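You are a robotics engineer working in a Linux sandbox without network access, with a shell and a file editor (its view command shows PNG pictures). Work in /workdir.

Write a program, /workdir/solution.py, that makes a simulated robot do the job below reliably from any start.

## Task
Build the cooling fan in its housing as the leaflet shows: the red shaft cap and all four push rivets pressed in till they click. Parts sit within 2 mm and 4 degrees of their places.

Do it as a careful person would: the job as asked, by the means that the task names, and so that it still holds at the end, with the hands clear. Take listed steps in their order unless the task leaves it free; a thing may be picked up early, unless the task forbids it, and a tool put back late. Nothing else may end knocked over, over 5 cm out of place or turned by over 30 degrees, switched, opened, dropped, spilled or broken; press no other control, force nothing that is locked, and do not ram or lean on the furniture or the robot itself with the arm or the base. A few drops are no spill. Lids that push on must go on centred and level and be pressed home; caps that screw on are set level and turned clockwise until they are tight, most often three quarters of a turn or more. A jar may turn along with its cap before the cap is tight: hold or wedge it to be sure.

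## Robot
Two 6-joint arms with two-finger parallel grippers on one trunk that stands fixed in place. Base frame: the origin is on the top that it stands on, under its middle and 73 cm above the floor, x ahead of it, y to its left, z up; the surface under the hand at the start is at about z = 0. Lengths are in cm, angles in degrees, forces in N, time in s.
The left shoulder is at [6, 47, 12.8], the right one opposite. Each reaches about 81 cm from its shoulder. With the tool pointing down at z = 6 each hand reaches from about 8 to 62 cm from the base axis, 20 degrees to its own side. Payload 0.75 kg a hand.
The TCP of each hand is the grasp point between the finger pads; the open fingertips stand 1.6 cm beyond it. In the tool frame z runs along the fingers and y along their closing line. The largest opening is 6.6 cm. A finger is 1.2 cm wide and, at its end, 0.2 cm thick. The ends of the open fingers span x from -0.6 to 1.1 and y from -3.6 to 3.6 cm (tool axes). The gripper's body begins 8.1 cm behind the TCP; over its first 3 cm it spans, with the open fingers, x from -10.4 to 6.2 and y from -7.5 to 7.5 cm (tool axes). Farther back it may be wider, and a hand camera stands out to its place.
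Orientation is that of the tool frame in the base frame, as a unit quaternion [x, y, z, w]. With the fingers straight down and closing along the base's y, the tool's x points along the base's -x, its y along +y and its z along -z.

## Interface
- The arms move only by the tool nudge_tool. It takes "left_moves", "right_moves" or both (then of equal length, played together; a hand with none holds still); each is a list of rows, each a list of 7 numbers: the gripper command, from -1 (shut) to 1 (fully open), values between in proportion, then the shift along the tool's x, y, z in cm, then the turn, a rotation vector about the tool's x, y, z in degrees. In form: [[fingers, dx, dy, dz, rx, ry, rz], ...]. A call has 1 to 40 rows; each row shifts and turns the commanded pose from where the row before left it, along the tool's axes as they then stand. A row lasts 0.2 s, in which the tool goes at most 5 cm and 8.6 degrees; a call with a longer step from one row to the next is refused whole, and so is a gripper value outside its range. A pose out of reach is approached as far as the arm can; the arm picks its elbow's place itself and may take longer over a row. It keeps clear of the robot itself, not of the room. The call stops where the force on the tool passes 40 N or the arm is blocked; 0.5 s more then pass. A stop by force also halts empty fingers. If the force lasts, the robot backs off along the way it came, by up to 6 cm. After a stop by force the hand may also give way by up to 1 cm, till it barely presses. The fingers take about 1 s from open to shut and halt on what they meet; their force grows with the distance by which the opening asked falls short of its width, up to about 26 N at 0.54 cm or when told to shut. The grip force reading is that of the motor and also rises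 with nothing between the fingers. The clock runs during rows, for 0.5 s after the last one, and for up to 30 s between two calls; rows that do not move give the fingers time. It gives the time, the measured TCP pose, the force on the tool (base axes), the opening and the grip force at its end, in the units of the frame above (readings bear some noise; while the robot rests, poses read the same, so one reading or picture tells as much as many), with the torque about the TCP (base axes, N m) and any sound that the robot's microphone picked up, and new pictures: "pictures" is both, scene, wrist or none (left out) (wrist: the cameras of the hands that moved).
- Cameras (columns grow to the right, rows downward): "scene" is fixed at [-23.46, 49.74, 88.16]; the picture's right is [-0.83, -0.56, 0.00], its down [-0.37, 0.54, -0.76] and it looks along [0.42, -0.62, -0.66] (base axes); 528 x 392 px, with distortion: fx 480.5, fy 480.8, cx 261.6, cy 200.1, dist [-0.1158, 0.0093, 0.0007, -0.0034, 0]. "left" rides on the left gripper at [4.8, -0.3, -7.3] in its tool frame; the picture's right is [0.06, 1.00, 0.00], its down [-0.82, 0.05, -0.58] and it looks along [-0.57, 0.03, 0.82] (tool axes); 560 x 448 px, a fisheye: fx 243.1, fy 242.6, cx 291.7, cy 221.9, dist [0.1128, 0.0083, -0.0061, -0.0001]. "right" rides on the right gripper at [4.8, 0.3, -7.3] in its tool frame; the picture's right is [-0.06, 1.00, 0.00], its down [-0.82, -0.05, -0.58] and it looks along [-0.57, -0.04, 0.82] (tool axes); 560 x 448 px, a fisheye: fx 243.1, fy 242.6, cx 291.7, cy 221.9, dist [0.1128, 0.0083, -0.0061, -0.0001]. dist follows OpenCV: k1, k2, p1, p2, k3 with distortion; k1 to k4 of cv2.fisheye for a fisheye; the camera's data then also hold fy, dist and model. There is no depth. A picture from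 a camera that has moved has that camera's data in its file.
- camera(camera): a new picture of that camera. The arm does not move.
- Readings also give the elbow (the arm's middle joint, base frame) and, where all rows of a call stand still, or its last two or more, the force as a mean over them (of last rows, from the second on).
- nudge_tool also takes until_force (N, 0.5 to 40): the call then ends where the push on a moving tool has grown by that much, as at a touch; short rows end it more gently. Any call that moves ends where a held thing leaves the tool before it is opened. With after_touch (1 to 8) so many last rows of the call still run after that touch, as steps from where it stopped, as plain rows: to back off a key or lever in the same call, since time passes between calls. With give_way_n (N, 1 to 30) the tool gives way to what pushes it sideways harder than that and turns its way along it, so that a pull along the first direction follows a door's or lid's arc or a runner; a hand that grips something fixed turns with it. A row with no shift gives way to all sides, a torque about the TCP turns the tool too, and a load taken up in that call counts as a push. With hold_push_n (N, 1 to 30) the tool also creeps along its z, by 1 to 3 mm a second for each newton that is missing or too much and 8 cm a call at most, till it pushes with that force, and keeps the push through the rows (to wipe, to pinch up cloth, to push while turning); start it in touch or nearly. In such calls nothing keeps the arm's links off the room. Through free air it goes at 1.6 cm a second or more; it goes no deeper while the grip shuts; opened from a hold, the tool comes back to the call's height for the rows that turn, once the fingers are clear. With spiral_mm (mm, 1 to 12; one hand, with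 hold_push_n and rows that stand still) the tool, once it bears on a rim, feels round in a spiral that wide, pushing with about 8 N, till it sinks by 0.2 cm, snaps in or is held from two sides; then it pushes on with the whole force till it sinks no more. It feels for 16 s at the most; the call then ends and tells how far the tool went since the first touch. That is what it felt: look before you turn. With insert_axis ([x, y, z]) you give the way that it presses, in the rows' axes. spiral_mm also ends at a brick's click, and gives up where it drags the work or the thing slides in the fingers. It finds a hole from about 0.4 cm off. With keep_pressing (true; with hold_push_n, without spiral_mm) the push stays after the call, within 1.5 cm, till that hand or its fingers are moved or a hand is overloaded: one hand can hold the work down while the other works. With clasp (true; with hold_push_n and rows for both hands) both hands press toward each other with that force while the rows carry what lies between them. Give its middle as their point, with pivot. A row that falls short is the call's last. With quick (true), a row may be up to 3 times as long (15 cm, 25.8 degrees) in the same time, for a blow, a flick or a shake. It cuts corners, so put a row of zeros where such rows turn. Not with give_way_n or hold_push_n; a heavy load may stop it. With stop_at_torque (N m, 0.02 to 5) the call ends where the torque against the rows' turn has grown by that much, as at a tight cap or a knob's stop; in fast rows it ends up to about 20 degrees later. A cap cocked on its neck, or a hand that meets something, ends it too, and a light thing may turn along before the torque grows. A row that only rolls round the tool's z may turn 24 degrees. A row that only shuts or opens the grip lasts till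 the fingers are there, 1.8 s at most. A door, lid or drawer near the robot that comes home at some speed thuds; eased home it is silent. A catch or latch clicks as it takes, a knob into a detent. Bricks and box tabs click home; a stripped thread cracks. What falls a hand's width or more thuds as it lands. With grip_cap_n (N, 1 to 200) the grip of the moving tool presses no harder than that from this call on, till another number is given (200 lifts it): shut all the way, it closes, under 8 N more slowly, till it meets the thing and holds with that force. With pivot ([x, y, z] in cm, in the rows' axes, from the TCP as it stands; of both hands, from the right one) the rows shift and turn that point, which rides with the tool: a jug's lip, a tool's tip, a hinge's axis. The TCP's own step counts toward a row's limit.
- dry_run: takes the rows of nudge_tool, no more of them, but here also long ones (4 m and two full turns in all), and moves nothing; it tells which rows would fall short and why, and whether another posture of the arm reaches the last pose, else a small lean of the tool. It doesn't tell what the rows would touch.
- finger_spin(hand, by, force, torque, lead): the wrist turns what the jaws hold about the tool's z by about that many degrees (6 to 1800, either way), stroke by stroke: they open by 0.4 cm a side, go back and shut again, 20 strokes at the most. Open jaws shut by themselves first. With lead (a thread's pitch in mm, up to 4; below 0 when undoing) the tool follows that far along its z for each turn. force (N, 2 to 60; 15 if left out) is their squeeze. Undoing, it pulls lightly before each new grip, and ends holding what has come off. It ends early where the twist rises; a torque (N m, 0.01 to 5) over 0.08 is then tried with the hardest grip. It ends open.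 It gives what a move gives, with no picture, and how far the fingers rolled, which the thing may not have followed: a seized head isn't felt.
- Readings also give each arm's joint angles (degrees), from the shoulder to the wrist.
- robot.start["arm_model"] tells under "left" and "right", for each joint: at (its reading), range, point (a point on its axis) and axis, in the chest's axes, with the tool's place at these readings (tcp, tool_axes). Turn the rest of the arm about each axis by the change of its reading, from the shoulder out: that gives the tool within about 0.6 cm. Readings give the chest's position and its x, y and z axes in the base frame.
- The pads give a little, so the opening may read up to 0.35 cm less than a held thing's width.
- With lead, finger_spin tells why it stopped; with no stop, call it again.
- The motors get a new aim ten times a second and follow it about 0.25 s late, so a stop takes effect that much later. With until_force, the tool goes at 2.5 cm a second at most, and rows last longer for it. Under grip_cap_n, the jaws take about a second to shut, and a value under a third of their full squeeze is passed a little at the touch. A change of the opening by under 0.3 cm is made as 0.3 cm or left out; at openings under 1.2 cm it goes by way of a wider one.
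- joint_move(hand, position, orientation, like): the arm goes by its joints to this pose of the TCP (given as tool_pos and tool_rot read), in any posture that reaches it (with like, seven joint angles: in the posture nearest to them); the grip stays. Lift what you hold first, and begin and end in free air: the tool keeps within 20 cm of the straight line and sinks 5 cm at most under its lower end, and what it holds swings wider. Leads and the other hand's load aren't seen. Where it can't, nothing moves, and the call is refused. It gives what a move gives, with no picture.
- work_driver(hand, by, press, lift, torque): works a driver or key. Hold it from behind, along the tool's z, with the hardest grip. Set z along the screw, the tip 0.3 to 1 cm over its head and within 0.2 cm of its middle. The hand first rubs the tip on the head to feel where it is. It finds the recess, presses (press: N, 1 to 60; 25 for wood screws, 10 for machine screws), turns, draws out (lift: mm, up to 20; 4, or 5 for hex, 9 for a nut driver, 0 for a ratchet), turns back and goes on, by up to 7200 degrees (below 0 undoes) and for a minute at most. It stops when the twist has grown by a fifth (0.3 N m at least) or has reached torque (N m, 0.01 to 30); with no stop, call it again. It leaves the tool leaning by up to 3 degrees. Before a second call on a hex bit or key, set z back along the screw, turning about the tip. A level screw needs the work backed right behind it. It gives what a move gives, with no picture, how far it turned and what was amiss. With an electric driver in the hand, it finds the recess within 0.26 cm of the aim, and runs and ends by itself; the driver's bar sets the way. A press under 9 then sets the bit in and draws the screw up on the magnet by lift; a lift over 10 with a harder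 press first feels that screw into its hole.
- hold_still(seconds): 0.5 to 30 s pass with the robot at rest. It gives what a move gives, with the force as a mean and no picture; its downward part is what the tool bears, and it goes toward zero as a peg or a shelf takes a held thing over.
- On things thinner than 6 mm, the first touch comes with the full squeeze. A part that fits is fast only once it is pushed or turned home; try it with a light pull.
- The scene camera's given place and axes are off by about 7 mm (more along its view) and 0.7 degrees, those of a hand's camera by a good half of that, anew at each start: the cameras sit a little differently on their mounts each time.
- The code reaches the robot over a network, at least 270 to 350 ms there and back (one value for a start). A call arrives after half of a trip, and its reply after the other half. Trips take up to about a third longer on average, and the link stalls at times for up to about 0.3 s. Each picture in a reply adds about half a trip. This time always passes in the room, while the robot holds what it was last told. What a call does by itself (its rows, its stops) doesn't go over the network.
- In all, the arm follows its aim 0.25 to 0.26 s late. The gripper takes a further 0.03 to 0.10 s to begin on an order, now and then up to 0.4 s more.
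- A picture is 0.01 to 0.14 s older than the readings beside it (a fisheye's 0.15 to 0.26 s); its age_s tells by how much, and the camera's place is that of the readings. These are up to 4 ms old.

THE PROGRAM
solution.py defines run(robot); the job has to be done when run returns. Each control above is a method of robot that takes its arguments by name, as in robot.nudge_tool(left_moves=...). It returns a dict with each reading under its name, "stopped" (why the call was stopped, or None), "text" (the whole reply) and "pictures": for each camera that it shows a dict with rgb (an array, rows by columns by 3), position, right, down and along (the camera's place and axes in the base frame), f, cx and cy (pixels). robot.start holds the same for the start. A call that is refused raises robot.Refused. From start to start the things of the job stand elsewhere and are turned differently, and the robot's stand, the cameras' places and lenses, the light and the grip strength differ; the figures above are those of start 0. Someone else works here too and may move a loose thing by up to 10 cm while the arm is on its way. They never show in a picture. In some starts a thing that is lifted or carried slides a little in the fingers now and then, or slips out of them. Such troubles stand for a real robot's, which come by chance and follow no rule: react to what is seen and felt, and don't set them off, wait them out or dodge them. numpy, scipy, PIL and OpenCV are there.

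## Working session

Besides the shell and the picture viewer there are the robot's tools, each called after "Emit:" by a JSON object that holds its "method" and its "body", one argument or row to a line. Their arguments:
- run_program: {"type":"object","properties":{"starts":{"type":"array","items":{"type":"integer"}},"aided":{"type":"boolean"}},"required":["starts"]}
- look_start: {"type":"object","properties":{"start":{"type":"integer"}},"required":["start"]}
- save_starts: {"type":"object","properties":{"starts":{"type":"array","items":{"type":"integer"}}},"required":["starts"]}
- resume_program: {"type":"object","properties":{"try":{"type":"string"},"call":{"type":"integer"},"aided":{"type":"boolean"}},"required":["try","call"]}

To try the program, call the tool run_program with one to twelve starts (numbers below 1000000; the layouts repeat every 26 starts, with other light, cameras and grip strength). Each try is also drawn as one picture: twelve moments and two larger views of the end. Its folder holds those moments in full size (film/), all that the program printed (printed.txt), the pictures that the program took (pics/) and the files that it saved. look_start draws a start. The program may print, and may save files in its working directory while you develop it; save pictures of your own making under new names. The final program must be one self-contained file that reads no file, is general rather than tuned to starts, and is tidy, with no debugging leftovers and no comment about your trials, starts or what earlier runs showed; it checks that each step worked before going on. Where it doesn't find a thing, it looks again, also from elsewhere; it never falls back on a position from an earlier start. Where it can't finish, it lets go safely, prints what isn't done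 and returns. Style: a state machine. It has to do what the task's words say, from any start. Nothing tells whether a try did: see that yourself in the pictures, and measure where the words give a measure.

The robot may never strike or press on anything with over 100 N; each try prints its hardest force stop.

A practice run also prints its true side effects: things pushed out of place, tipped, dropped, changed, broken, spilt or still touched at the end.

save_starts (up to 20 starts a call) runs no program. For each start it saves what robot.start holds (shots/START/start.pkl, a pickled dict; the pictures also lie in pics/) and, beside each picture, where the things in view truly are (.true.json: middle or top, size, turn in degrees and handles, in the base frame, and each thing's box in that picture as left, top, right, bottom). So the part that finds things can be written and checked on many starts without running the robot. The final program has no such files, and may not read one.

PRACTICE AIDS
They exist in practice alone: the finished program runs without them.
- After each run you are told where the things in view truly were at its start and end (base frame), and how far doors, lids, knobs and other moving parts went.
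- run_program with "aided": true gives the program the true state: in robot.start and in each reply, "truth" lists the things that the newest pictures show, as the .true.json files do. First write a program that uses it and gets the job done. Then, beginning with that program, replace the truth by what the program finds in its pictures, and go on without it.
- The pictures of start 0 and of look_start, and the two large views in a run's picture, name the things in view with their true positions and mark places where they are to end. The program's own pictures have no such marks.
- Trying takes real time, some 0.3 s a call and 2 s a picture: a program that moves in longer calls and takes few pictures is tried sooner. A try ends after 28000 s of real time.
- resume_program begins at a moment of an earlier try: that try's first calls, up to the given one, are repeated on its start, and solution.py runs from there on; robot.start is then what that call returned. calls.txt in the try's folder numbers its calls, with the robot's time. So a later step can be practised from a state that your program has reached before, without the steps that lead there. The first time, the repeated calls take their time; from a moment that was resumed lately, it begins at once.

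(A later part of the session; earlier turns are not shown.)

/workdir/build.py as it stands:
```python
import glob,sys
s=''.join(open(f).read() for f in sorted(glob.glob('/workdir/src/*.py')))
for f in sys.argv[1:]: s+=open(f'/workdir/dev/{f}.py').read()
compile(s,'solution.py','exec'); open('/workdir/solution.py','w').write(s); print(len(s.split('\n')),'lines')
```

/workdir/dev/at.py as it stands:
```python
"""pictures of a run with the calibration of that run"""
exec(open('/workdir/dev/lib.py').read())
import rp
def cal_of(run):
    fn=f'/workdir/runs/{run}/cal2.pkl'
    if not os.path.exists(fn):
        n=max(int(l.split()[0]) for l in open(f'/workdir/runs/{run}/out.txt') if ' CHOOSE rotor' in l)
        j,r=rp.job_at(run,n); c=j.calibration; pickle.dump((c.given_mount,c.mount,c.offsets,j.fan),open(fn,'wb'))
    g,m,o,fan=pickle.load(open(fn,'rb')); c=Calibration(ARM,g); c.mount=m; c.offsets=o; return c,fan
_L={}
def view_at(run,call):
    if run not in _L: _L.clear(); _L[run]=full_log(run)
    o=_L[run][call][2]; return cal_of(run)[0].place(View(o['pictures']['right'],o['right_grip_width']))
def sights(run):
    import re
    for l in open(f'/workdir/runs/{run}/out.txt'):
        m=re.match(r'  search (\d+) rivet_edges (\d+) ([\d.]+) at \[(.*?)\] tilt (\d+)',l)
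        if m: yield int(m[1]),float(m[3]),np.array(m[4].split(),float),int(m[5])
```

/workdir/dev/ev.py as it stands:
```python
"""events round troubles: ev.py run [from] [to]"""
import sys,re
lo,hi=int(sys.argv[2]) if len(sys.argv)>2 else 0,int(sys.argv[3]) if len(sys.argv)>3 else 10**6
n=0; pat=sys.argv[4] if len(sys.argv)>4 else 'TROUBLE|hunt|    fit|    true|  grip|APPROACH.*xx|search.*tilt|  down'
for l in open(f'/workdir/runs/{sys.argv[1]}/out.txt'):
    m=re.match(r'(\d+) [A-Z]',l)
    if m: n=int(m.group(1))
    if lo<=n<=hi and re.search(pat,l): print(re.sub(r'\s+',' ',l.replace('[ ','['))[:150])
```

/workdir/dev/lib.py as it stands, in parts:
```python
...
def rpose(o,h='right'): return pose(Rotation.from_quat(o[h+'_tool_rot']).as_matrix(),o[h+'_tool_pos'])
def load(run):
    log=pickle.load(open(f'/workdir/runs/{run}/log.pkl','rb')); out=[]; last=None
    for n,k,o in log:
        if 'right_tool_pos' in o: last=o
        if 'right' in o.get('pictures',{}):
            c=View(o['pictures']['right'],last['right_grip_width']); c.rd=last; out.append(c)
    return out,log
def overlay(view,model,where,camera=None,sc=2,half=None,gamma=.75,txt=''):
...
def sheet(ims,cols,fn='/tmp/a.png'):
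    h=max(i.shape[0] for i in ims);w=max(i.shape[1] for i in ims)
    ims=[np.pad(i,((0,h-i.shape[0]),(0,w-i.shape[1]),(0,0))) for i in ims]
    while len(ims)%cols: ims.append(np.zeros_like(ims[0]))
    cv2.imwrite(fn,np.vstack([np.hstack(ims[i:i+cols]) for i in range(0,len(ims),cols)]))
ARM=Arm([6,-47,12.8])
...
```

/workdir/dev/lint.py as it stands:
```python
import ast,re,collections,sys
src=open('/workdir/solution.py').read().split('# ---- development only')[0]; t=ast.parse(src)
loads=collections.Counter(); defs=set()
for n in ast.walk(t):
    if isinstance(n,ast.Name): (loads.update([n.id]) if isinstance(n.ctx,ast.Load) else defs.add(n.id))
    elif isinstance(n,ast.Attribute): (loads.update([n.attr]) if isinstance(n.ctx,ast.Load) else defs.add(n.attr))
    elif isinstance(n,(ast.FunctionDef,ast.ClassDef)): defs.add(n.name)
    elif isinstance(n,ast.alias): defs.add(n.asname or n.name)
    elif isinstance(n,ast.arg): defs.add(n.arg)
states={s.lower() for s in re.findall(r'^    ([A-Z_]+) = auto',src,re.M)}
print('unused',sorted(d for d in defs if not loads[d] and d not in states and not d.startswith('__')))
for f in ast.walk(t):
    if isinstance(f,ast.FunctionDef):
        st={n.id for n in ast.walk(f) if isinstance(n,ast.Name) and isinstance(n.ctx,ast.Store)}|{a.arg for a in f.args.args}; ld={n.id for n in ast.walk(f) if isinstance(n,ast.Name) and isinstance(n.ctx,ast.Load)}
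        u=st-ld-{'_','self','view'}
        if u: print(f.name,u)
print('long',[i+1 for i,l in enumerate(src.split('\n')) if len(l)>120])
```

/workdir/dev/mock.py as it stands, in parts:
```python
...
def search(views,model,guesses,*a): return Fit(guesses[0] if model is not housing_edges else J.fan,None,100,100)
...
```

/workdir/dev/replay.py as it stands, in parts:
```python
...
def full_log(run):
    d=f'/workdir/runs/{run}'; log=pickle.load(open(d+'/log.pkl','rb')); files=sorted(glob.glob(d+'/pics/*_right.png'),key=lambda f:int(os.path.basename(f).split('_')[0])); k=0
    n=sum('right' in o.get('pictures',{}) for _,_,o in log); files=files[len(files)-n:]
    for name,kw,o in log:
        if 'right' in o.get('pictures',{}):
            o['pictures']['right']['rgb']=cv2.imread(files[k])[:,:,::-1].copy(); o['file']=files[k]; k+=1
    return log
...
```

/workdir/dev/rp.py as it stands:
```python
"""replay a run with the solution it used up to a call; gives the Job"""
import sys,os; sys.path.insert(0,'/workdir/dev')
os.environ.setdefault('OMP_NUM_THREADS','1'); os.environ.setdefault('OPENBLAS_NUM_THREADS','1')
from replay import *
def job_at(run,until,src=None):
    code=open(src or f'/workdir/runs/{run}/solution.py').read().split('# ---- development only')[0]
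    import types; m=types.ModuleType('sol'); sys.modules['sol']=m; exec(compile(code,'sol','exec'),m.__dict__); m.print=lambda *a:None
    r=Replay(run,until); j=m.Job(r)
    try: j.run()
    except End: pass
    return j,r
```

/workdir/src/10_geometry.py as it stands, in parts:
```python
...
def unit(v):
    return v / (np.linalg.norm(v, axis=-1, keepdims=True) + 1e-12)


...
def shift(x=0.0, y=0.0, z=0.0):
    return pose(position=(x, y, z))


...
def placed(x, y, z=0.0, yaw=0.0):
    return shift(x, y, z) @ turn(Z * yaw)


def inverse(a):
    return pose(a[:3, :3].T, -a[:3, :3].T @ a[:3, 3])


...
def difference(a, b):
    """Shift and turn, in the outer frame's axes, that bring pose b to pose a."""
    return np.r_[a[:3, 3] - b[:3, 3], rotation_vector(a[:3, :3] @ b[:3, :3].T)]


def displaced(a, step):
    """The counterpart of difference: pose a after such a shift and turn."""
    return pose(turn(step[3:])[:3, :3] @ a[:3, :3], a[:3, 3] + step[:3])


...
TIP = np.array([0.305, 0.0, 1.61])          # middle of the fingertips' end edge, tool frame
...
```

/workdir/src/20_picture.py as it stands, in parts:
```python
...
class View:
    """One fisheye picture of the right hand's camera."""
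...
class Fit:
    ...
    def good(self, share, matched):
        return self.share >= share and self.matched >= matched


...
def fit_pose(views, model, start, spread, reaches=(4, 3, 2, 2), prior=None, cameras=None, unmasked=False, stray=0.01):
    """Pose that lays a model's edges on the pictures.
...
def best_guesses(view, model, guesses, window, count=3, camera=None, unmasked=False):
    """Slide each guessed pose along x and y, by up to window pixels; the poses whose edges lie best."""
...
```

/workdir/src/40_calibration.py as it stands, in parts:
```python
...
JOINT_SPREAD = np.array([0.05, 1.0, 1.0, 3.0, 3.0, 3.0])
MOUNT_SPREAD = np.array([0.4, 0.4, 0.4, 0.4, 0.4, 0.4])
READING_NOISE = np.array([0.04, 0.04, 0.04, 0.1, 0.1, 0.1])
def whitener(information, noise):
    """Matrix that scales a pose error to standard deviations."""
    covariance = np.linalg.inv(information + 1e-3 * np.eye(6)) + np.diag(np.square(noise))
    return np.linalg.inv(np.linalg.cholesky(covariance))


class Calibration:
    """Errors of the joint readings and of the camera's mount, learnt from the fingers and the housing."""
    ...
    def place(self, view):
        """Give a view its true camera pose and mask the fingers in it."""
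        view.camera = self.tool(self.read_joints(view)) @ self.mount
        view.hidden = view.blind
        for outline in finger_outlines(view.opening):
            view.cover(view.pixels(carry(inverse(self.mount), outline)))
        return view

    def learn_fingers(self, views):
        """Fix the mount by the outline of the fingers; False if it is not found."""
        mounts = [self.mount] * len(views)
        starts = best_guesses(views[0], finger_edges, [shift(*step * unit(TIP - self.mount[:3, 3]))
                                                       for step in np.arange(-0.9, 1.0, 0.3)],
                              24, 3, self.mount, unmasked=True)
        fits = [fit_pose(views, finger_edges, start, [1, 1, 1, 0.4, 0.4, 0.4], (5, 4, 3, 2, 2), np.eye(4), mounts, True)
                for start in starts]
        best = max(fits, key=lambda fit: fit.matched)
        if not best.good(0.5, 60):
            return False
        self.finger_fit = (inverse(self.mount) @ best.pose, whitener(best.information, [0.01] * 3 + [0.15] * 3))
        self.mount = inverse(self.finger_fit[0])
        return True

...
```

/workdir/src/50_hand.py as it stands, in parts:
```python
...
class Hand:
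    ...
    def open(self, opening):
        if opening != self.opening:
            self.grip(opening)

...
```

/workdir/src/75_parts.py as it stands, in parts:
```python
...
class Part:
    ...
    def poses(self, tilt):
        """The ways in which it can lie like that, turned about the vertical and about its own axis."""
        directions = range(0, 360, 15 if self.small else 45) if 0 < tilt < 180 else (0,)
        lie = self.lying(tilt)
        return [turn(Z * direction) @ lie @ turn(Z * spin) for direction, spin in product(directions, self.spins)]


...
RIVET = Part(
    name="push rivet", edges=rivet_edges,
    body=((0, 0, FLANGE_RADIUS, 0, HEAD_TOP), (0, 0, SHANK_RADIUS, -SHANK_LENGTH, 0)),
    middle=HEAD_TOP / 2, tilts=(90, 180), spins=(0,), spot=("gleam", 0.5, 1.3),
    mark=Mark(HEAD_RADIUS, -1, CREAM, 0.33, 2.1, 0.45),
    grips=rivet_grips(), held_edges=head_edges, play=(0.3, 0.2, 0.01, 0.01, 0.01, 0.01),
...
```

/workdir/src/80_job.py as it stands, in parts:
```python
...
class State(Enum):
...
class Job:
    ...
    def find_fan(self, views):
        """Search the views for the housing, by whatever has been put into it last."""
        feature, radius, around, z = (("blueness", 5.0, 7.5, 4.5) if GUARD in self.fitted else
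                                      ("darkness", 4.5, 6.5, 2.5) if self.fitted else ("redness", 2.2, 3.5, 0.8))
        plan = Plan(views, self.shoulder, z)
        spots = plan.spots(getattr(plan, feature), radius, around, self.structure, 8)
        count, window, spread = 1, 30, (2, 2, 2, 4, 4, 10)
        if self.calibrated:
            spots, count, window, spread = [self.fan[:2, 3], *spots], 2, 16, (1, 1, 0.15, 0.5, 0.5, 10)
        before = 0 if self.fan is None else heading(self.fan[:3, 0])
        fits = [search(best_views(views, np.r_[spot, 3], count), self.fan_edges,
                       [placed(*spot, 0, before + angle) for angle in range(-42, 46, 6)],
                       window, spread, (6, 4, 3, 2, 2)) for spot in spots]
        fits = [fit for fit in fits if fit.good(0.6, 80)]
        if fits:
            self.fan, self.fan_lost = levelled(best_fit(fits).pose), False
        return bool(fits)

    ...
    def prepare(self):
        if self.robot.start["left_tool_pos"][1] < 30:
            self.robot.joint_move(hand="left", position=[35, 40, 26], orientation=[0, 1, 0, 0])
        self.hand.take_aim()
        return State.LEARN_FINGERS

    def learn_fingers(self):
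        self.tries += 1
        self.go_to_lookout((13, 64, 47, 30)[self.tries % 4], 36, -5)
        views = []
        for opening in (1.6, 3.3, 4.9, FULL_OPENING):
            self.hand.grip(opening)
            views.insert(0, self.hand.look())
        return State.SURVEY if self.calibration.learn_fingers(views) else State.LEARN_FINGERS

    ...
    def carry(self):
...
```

```bash
cd /workdir && cat dev/replay.py; cat > /tmp/fing.py <<'E'
exec(open('/workdir/dev/lib.py').read())
from PIL import Image
import re
D={}
for d in sorted(glob.glob('/workdir/runs/0[123]*_start*')):
    if not os.path.exists(d+'/log.pkl') or not os.path.exists(d+'/out.txt'): continue
    if 'LEARN_FINGERS' not in open(d+'/out.txt').read(2000): continue
    st=int(d.split('start')[1])
    if st in D: continue
    log=pickle.load(open(d+'/log.pkl','rb')); files=sorted(glob.glob(d+'/pics/*_right.png'))
    P=[(o['pictures']['right'],o['right_grip_width']) for n,k,o in log if 'right' in o.get('pictures',{})][:5]
    if len(P)<5: continue
    for (p,w),f in zip(P,files): p['rgb']=np.array(Image.open(f).convert('RGB'))
    g=inverse(rpose(log[0][2]))@View(P[0][0],6.6).read_pose
    D[st]=(g,P[1:][::-1])
pickle.dump(D,open('/tmp/fing.pkl','wb')); print(len(D),sorted(D))
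E
python /tmp/fing.py; ls runs/032_start52/pics | head -5
```

```text
"""offline replay of a run's own solution.py:  ns,robot=replay(run)"""
import pickle,glob,os,sys,cv2,numpy as np
class Refused(Exception): pass
class End(BaseException): pass
def full_log(run):
    d=f'/workdir/runs/{run}'; log=pickle.load(open(d+'/log.pkl','rb')); files=sorted(glob.glob(d+'/pics/*_right.png'),key=lambda f:int(os.path.basename(f).split('_')[0])); k=0
    n=sum('right' in o.get('pictures',{}) for _,_,o in log); files=files[len(files)-n:]
    for name,kw,o in log:
        if 'right' in o.get('pictures',{}):
            o['pictures']['right']['rgb']=cv2.imread(files[k])[:,:,::-1].copy(); o['file']=files[k]; k+=1
    return log
class Replay:
    Refused=Refused
    def __init__(s,run,until=10**9): s.log=full_log(run); s.start=s.log[0][2]; s.n=0; s.until=until
    def __getattr__(s,name):
        def call(**k):
            s.n+=1
            if s.n>=len(s.log) or s.n>s.until: raise End()
            nm,kw,o=s.log[s.n]
            if nm!=name: print('DIVERGED at',s.n,nm,name); raise End()
            if 'refused' in o: raise Refused(o['refused'])
            return o
        return call
def namespace(path):
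    import types
    m=types.ModuleType('sol'); sys.modules['sol']=m; exec(compile(open(path).read(),path,'exec'),m.__dict__); return m
72 [0, 1, 2, 3, 4, 5, 6, 7, 8, 9, 10, 11, 12, 13, 14, 15, 16, 17, 18, 19, 20, 21, 22, 23, 24, 25, 26, 27, 28, 29, 30, 31, 32, 33, 34, 35, 36, 37, 39, 40, 41, 42, 43, 44, 45, 46, 47, 48, 49, 50, 51, 52, 53, 54, 55, 56, 57, 58, 59, 60, 62, 64, 68, 69, 72, 73, 85, 88, 90, 93, 94, 96]
000_left.json
000_left.png
000_right.json
000_right.png
000_scene.json
```

```bash
cd /workdir && cat > /tmp/fing2.py <<'E'
exec(open('/workdir/dev/lib.py').read())
D=pickle.load(open('/tmp/fing.pkl','rb'))
def ff(views,g,steps,window,count):
    starts=best_guesses(views[0],finger_edges,[shift(*s*unit(TIP-g[:3,3])) for s in steps],window,count,g,unmasked=True)
    fits=[fit_pose(views,finger_edges,s,[1,1,1,.4,.4,.4],(5,4,3,2,2),np.eye(4),[g]*4,True) for s in starts]
    return sorted(fits,key=lambda f:-f.matched)
R=[]
for st,(g,P) in sorted(D.items()):
    views=[View(p,w) for p,w in P]
    a=ff(views,g,np.arange(-.9,1,.3),24,3)[0]; B=ff(views,g,np.arange(-2.4,2.5,.3),40,6); b=B[0]
    da,db=(difference(inverse(inverse(g)@f.pose),g) for f in (a,b)); R.append((a.share,b.share,*db,(db[:3]@g[:3,2])))
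    wrong=[f.share for f in B if np.linalg.norm(difference(f.pose,b.pose)[:3])>.15]
    if a.share<.9 or np.abs(da-db)[:3].max()>.04 or np.abs(db[:3]).max()>.8: print(st,'old %d %.2f'%(a.matched,a.share),da[:3],'new %d %.2f'%(b.matched,b.share),db,np.round(wrong[:1],2))
R=np.array(R); print(np.sort(R[:,1])[:8],R[:,2:].std(0),np.abs(R[:,2:]).max(0))
E
time python /tmp/fing2.py
```

```text
1 old 325 0.88 [-0.05 -0.3  -0.21] new 325 0.88 [-0.05 -0.3  -0.21 -0.07 -0.03  0.39] [0.47]
19 old 322 0.88 [-0.32 -0.04  0.11] new 322 0.88 [-0.32 -0.04  0.11 -0.1   0.06  0.13] [0.51]
24 old 328 0.89 [-0.07  0.06  0.43] new 328 0.89 [-0.07  0.06  0.43  0.37 -0.27  0.16] [0.51]
26 old 323 0.88 [-0.11  0.09 -0.8 ] new 323 0.88 [-0.11  0.09 -0.8  -0.05  0.14  0.19] [0.44]
27 old 330 0.90 [ 0.2  -0.08 -0.98] new 330 0.90 [ 0.2  -0.08 -0.98 -0.31 -0.12  0.43] [0.52]
30 old 327 0.89 [-0.57  0.02  0.02] new 327 0.89 [-0.57  0.02  0.02 -0.25 -0.42  0.24] [0.44]
32 old 325 0.88 [ 0.19 -0.21 -0.27] new 325 0.88 [ 0.19 -0.21 -0.27  0.17  0.22 -0.3 ] [0.54]
45 old 308 0.84 [-0.01 -0.27  0.42] new 308 0.84 [-0.01 -0.27  0.42 -0.17 -0.25  0.79] [0.52]
47 old 257 0.70 [-0.94 -0.04  1.17] new 346 0.94 [-0.95 -0.04  1.19 -0.14  0.06  0.41] [0.48]
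50 old 309 0.84 [-0.38  0.61  0.04] new 309 0.84 [-0.38  0.61  0.04  0.08  0.07 -0.34] [0.49]
52 old 212 0.58 [0.11 0.06 0.02] new 329 0.89 [ 0.65 -0.16 -1.42 -0.03 -0.12  0.26] [0.58]
53 old 325 0.88 [-0.38  0.07  0.2 ] new 325 0.88 [-0.38  0.07  0.2  -0.25  0.16  0.05] [0.39]
57 old 329 0.89 [-0.48 -0.17  0.28] new 329 0.89 [-0.48 -0.17  0.28 -0.14 -0.2  -0.31] [0.53]
58 old 326 0.89 [-0.07  0.31 -0.36] new 326 0.89 [-0.07  0.31 -0.36  0.07 -0.1   0.34] [0.47]
62 old 325 0.88 [-0.14 -0.2   0.18] new 325 0.88 [-0.14 -0.2   0.18  0.13  0.35 -0.17] [0.53]
[0.84 0.84 0.88 0.88 0.88 0.88 0.88 0.88] [0.32 0.22 0.42 0.23 0.24 0.25 0.48] [0.95 0.61 1.42 0.64 0.59 0.79 1.53]
real	0m31.056s
user	0m30.891s
sys	0m0.156s
```

```bash
cd /workdir && python - <<'E'
p='src/40_calibration.py'; s=open(p).read()
old=s[s.index('        mounts = [self.mount] * len(views)'):s.index('        self.mount = inverse(self.finger_fit[0])')]
new='''        given = self.given_mount
        guesses = [shift(*step * unit(TIP - given[:3, 3])) for step in np.arange(-3.0, 3.1, 0.3)]
        fits = [fit_pose(views, finger_edges, start, [1, 1, 1, 0.4, 0.4, 0.4], (5, 4, 3, 2, 2), np.eye(4),
                         [given] * len(views), unmasked=True)
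                for start in best_guesses(views[0], finger_edges, guesses, 40, 6, given, unmasked=True)]
        best = max(fits, key=lambda fit: fit.matched)
        if not best.good(0.65, 60):
            return False
        self.finger_fit = (inverse(given) @ best.pose, whitener(best.information, [0.01] * 3 + [0.15] * 3))
'''
s=s.replace(old,new).replace('MOUNT_SPREAD = np.array([0.4, 0.4, 0.4, 0.4, 0.4, 0.4])','MOUNT_SPREAD = np.array([0.5, 0.4, 0.7, 0.4, 0.4, 0.4])')
open(p,'w').write(s)
p='src/80_job.py'; s=open(p).read()
old='''            if self.calibrated:
                return State.MAP
        return State.SURVEY
'''
assert old in s
s=s.replace(old,old.replace('State.SURVEY','State.LEARN_FINGERS'))
open(p,'w').write(s)
E
cat > /tmp/fing3.py <<'E'
exec(open('/workdir/dev/lib.py').read())
D=pickle.load(open('/tmp/fing.pkl','rb')); rng=np.random.default_rng(0); bad=0; worst=0
for st,(g,P) in sorted(D.items()):
    views=[View(p,w) for p,w in P]
    c=Calibration(ARM,g); assert c.learn_fingers(views); m=c.mount
    for k in range(2):      # a mount given far off: up to 2.4 cm along the view, 0.8 cm across, 0.8 degrees
        e=np.r_[rng.uniform(-.8,.8,2),rng.uniform(-2.4,2.4)]
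        g2=displaced(m,np.r_[m[:3,:3]@e,rng.uniform(-.6,.6,3)]); c=Calibration(ARM,g2); ok=c.learn_fingers(views)
        tip=lambda a:carry(inverse(a),TIP); err=np.linalg.norm(tip(c.mount)-tip(m))
        if not ok or err>.06: bad+=1; print(st,e,ok,round(err,3))
        else: worst=max(worst,err)
print('bad',bad,'worst',worst)
E
time python /tmp/fing3.py; grep -h "solve 9" runs/02[1-9]*/out.txt runs/03*/out.txt | sed 's/\[/ /g;s/\]/ /g' | python -c "
import sys,numpy as np
np.set_printoptions(precision=1,suppress=True)
a=np.array([l.split()[2:9] for l in sys.stdin],float); print(len(a),'misfit',np.sort(a[:,0])[-5:],'std',a[:,1:].std(0),'max',np.abs(a[:,1:]).max(0))"
```

```text
bad 0 worst 0.008275585493920117
67 misfit [3.4 3.6 4.1 4.4 5. ] std [0.  0.2 0.3 2.1 1.2 2.2] max [0.  0.7 0.8 5.4 2.6 5.5]
real	1m7.945s
user	1m7.739s
sys	0m0.184s
```

```bash
cd /workdir && python dev/ev.py 032_start50 0 500 'SURVEY|found push|REVISIT|MAP|SEEK' | cut -c1-150; python dev/ev.py 032_start54 0 500 'SURVEY|found push|REVISIT|MAP|SEEK|INSERT|search.*rivet_edges [0-9]+ 0.[0-5]' | cut -c1-150; python dev/ev.py 032_start54 255 320 'ALIGN|held|fit_fan|T push|lower|T fan h' | head -32 | cut -c1-110
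```

```text
11 SURVEY rotor t=16 
64 MAP rotor t=137 
 found push rivet ['17.2 -11.0 148/90 0.83', '26.0 -10.8 -78/90 0.78', '25.2 5.2 -9/90 0.78'] 
374 SURVEY push rivet t=629 
399 REVISIT push rivet t=668 
413 MAP push rivet t=708 
 found push rivet ['45.4 -5.7 -127/90 0.77'] 
11 SURVEY rotor t=16 
67 MAP rotor t=159 
 found push rivet ['23.7 -7.4 146/90 0.87', '22.2 -24.5 153/90 0.84', '41.6 -34.7 91/90 0.77', '38.7 3.3 88/90 0.64'] 
96 INSERT rotor t=204 
112 INSERT rotor t=224 
153 INSERT shaft cap t=278 
193 INSERT finger guard t=339 
250 INSERT push rivet t=421 
265 INSERT push rivet t=439 
306 INSERT push rivet t=503 
315 INSERT push rivet t=514 
376 INSERT push rivet t=604 
 search 392 rivet_edges 30 0.48 at [38.66 3.78 0.98] tilt 180 d [-0.08 0.04 0.3 ] flat 
392 SURVEY push rivet t=628 
417 REVISIT push rivet t=667 
431 MAP push rivet t=708 
 found push rivet ['38.7 3.2 86/90 0.63'] 
476 INSERT push rivet t=787 
265 INSERT push rivet t=439 
 lower 266 1.10 [0.03 0. 1.19] [-0.3, 0.3, 3.6] 
 lower 267 0.80 [0.04 0.08 1.13] [-2.4, -1.6, 7.5] 
 lower 268 0.50 [0.04 0.05 0.77] [0.6, -0.6, 5.3] 
 lower 269 0.20 [0.08 0.13 0.76] [-2.1, -1.5, 7.9] 
 T push rivet 42.8 -2.7 4.5 -127.0 3 [3.4, 5.6] 
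 T push rivet 42.7 -2.8 4.0 -128.0 2 [2.9, 5.1] 
 T push rivet 42.7 -3.0 4.0 -128.0 0 [2.9, 5.0] 
 fit_fan 279 88 0.73 [0.07 -0.09 -0.01 -0.11 0.12 -0.55] 
 T push rivet 21.9 -24.3 3.7 91.0 90 [3.0, 4.3] 
 T push rivet 32.6 -0.6 7.3 -173.0 0 [6.2, 8.3] 
297 ALIGN push rivet t=492 
 held 298 ['38 0.79'] [0.1 0.03 0.07 0. 0. 0. ] w 1.16 
 fit_fan 298 153 0.81 [0.01 0.03 -0.02 -0.23 0.03 -0.01] 
 held 300 ['34 0.74'] [-0. -0.02 -0. -0. 0. -0. ] w 1.16 
 fit_fan 300 152 0.79 [0.01 0.04 -0.04 -0.1 0.12 0.02] 
 T push rivet 32.6 -0.6 5.1 -173.0 1 [4.1, 6.2] 
306 INSERT push rivet t=503 
 lower 307 1.10 [0.03 0.01 1.2 ] [0.3, 1.6, 1.9] 
 lower 308 0.80 [0.03 0.04 1.16] [-1.0, 0.5, 4.0] 
 lower 309 0.50 [0.02 0.05 0.93] [-0.6, 1.6, 2.8] 
 lower 310 1.90 [0.03 -0.2 1.8 ] [0.2, 1.2, -3.1] 
 T push rivet 32.6 -0.9 5.5 -173.0 1 [4.4, 6.6] 
310 ALIGN push rivet t=508 
 held 311 ['36 0.78'] [-0. 0. -0. -0. 0. -0.] w 1.16 
 fit_fan 311 149 0.78 [0.02 -0.07 -0.03 -0.1 0.13 -0.03] 
 held 314 ['30 0.65'] [0. -0.01 0. -0. 0. -0. ] w 1.16 
 fit_fan 314 149 0.78 [0.01 0.01 -0.04 -0.13 0.12 -0.02] 
315 INSERT push rivet t=514 
 lower 316 1.10 [-0.05 -0.01 1.05] [-0.2, -2.7, 1.5] 
 lower 317 0.80 [0.05 0.11 0.95] [-2.0, -0.6, 2.6] 
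 lower 318 0.50 [0.04 0.13 0.81] [-0.9, -1.7, 4.9] 
```

```bash
cd /workdir && python dev/ev.py 032_start55 140 260 '^[0-9]+ (CHECK|INSERT|ALIGN|SEEK).*guard|lower|T finger|T fan h|search.*guard|held|fit_fan' | sed -n '/ALIGN finger/,$p' | head -44 | cut -c1-110
```

```text
160 ALIGN finger guard t=291 
 held 161 ['153 0.76'] [0.01 0. -0. 0. -0.2 -0. ] w 3.18 
 fit_fan 161 55 1.00 [-0.01 -0. 0. -0. -0. 0.06] 
 held 168 ['165 0.81'] [-0. -0. 0.01 0.27 -0.08 -0.04] w 3.18 
 fit_fan 168 15 1.00 [0.01 -0. -0. 0. 0. 0.05] 
 T finger guard 32.7 -8.9 6.1 20.0 0 [4.7, 7.5] 
173 INSERT finger guard t=309 
 lower 174 0.90 [-0.04 0.11 1.11] [1.4, 1.6, 2.5] 
 lower 175 0.60 [0.01 0.19 0.71] [-0.4, 1.5, 1.5] 
 lower 176 0.30 [0.08 0.2 0.48] [0.6, 0.4, 2.3] 
 lower 177 0.00 [0.12 0.19 0.2 ] [1.8, 2.3, 2.1] 
 lower 178 -0.30 [0.18 0.16 0.14] [1.4, -0.5, 7.2] 
 T finger guard 32.9 -8.7 5.1 20.0 1 [3.6, 6.6] 
182 CHECK finger guard t=321 
 fit_fan 183 47 0.84 [0.04 0. -0.01 0.02 0.06 -0.08] 
 search 183 guard_edges 219 0.91 at [32.42 -8.71 3.61] d [0.25 0.19 0.14 0.96 -1.12 0.6 ] 
183 SEEK finger guard t=322 
 search 211 guard_edges 224 0.91 at [32.37 -8.64 3.62] tilt 1 d [0.01 0.05 0.02] 
 held 226 ['150 0.73'] [0.09 0.01 -0. 0.29 -0.42 -1.64] w 3.17 
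 T finger guard 33.2 -8.4 8.3 22.0 2 [6.7, 9.9] 
 T finger guard 29.7 -6.4 8.3 20.0 1 [6.8, 9.8] 
228 ALIGN finger guard t=445 
 held 229 ['156 0.76'] [0. 0. -0.02 -0.02 0.17 0.05] w 3.17 
 fit_fan 229 50 0.93 [-0.05 0.04 0.01 0. 0.01 -0.02] 
 held 234 ['166 0.81'] [-0. -0. 0.01 0.08 -0.1 -0.07] w 3.17 
 fit_fan 234 19 1.00 [-0. 0.04 0. 0.01 0. 0.03] 
239 INSERT finger guard t=460 
 lower 240 0.90 [-0.02 0.02 0.89] [-0.2, 0.9, 2.0] 
 lower 241 0.60 [-0.01 0.09 0.62] [0.4, 1.5, 1.8] 
 lower 242 0.30 [0.06 0.03 0.36] [0.5, 0.4, 1.2] 
 lower 243 0.00 [0.06 0.03 0.17] [-0.1, 0.6, 3.7] 
 lower 244 -0.30 [0.06 -0.01 0.12] [0.2, 0.9, 13.1] 
 T finger guard 32.7 -8.9 4.9 20.0 0 [3.5, 6.2] 
248 CHECK finger guard t=472 
 fit_fan 249 47 0.84 [-0.01 -0. 0. 0.03 0.01 0.01] 
 search 249 guard_edges 208 0.85 at [32.11 -8.81 3.42] d [0.01 0.01 -0.06 -0.38 0.19 -0.24] 
```

```bash
cd /workdir && python dev/ev.py 032_start54 385 460 'search|go |grip' | cut -c1-130; cat > /tmp/o.py <<'E'
exec(open('/workdir/dev/at.py').read())
ims=[]
for n,sh,at,tilt in sights('032_start54'):
    if n<385: continue
    v=view_at('032_start54',n)
    for t in (90,180):
        f=max((search([v],rivet_edges,[placed(38.7,3.3)@l for l in RIVET.poses(t)],w,(1,1,.12,.7,.7,12),(4,3,2,2)) for w in (16,8)),key=lambda f:f.merit)
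        ims.append(overlay(v,rivet_edges,f.pose,sc=4,half=38,txt='%d t%d %d %.2f'%(n,t,f.matched,f.share)))
sheet(ims,4,'/workdir/pics/a.png')
E
python /tmp/o.py
```

```text
 search 388 head_edges 42 0.88 at [40.32 -13.11 4.48] d [-0.07 0.02 0.46 -0.07 0.08 0. ] 
 go 391 [58. 46. 51. -1. 69. -28.] cost 0.87/0.87 miss [0.04 0.24 0.97] 
 search 392 rivet_edges 30 0.48 at [38.66 3.78 0.98] tilt 180 d [-0.08 0.04 0.3 ] flat 
 go 434 [56. 49. 46. 3. 74. -14.] cost 1.57/1.57 miss [-0.15 0.06 0.15] 
 search 435 rivet_edges 40 0.73 at [38.7 3.55 0.78] tilt 90 d [0.01 -0.13 0.12] flat 
 go 437 [56. 49. 47. 2. 73. -14.] cost 1.08/1.08 miss [-0.18 0.07 -0.39] 
 grip 445 1.33 28.0 
 go 449 [43. 14. 111. 5. 45. -23.] cost 0.55/0.55 miss [0.01 -0.15 -0.05] 
 go 458 [45. 18. 101. 0. 61. -19.] cost 0.05/0.05 miss [-0.25 -0.22 -0.01] 
 search 459 rivet_edges 49 0.86 at [35.24 -17.54 0.8 ] tilt 90 d [-0.08 -0.02 0.08] flat 
 go 461 [ 25. 13. 134. 95. 41. -137.] cost 0.00/0.00 miss [-0.09 0.14 -0.15] 
```

View /workdir/pics/a.png

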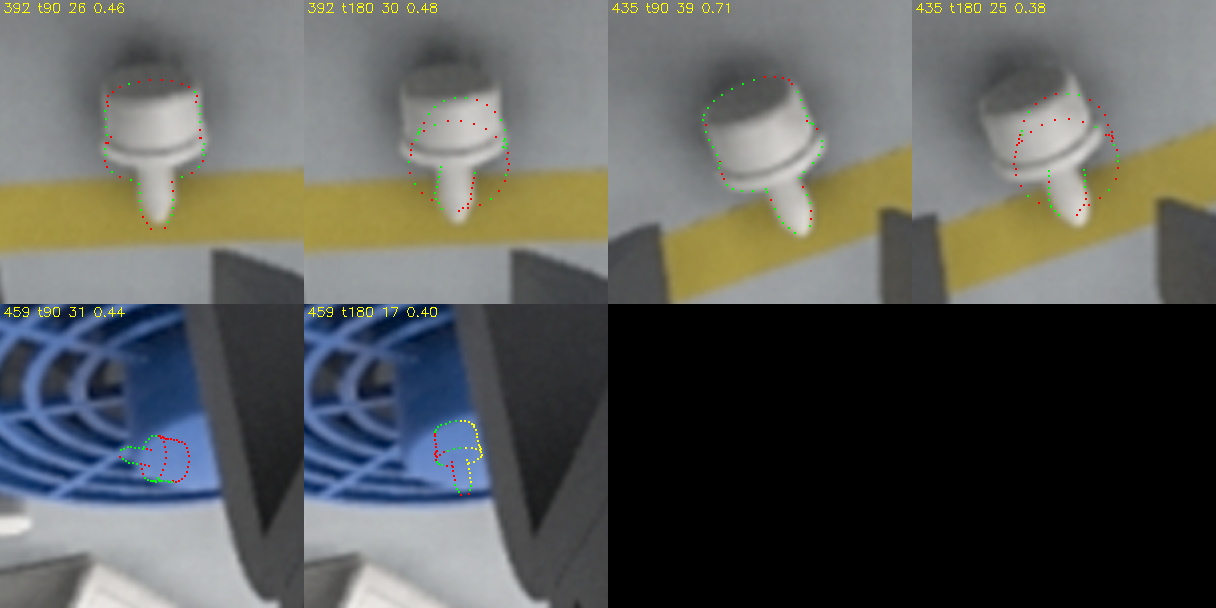

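```bash
cd /workdir && python build.py recorder trace && python dev/lint.py; cat > /tmp/stress.py <<'E'
exec(open('/workdir/dev/lib.py').read())
import rp,re
rng=np.random.default_rng(1)
for d in sorted(glob.glob('/workdir/runs/03[12]_start*')):
    run=os.path.basename(d); txt=open(d+'/out.txt').read()
    n=int(re.search(r'(\d+) CALIBRATE',txt)[1]); true=np.array(re.search(r'T fan housing (\S+) (\S+)',txt).groups(),float)
    m=re.search(r'solve 9 \S+ \[(.*?)\]',txt)
    if not m: continue
    off=np.array(m[1].split(),float)
    log=full_log(run)[:n+1]; P=[(o['pictures']['right'],o['right_grip_width']) for _,_,o in log if 'right' in o.get('pictures',{})]
    class R: start=log[0][2]
    res=[]
    for k in range(3):
        j=Job(R); c=j.calibration; assert c.learn_fingers([View(*p) for p in P[1:5]][::-1])
        e=np.r_[0,rng.normal(0,.5,2),rng.choice([-1,1],3)*[7,4,7]]; c.offsets=off+e
        ok=j.find_fan([c.place(View(*p)) for p in P[5:13]])
        res.append('%s'%(np.round(np.linalg.norm(j.fan[:2,3]-true),1) if ok else 'no'))
    print(run,res,flush=True)
E
(nice python /tmp/stress.py > /tmp/stress.txt 2>&1 &)
```

```text
2254 lines
unused ['_', 'redness']
finger_edges {'eye'}
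hub_edges {'eye'}
long []
```

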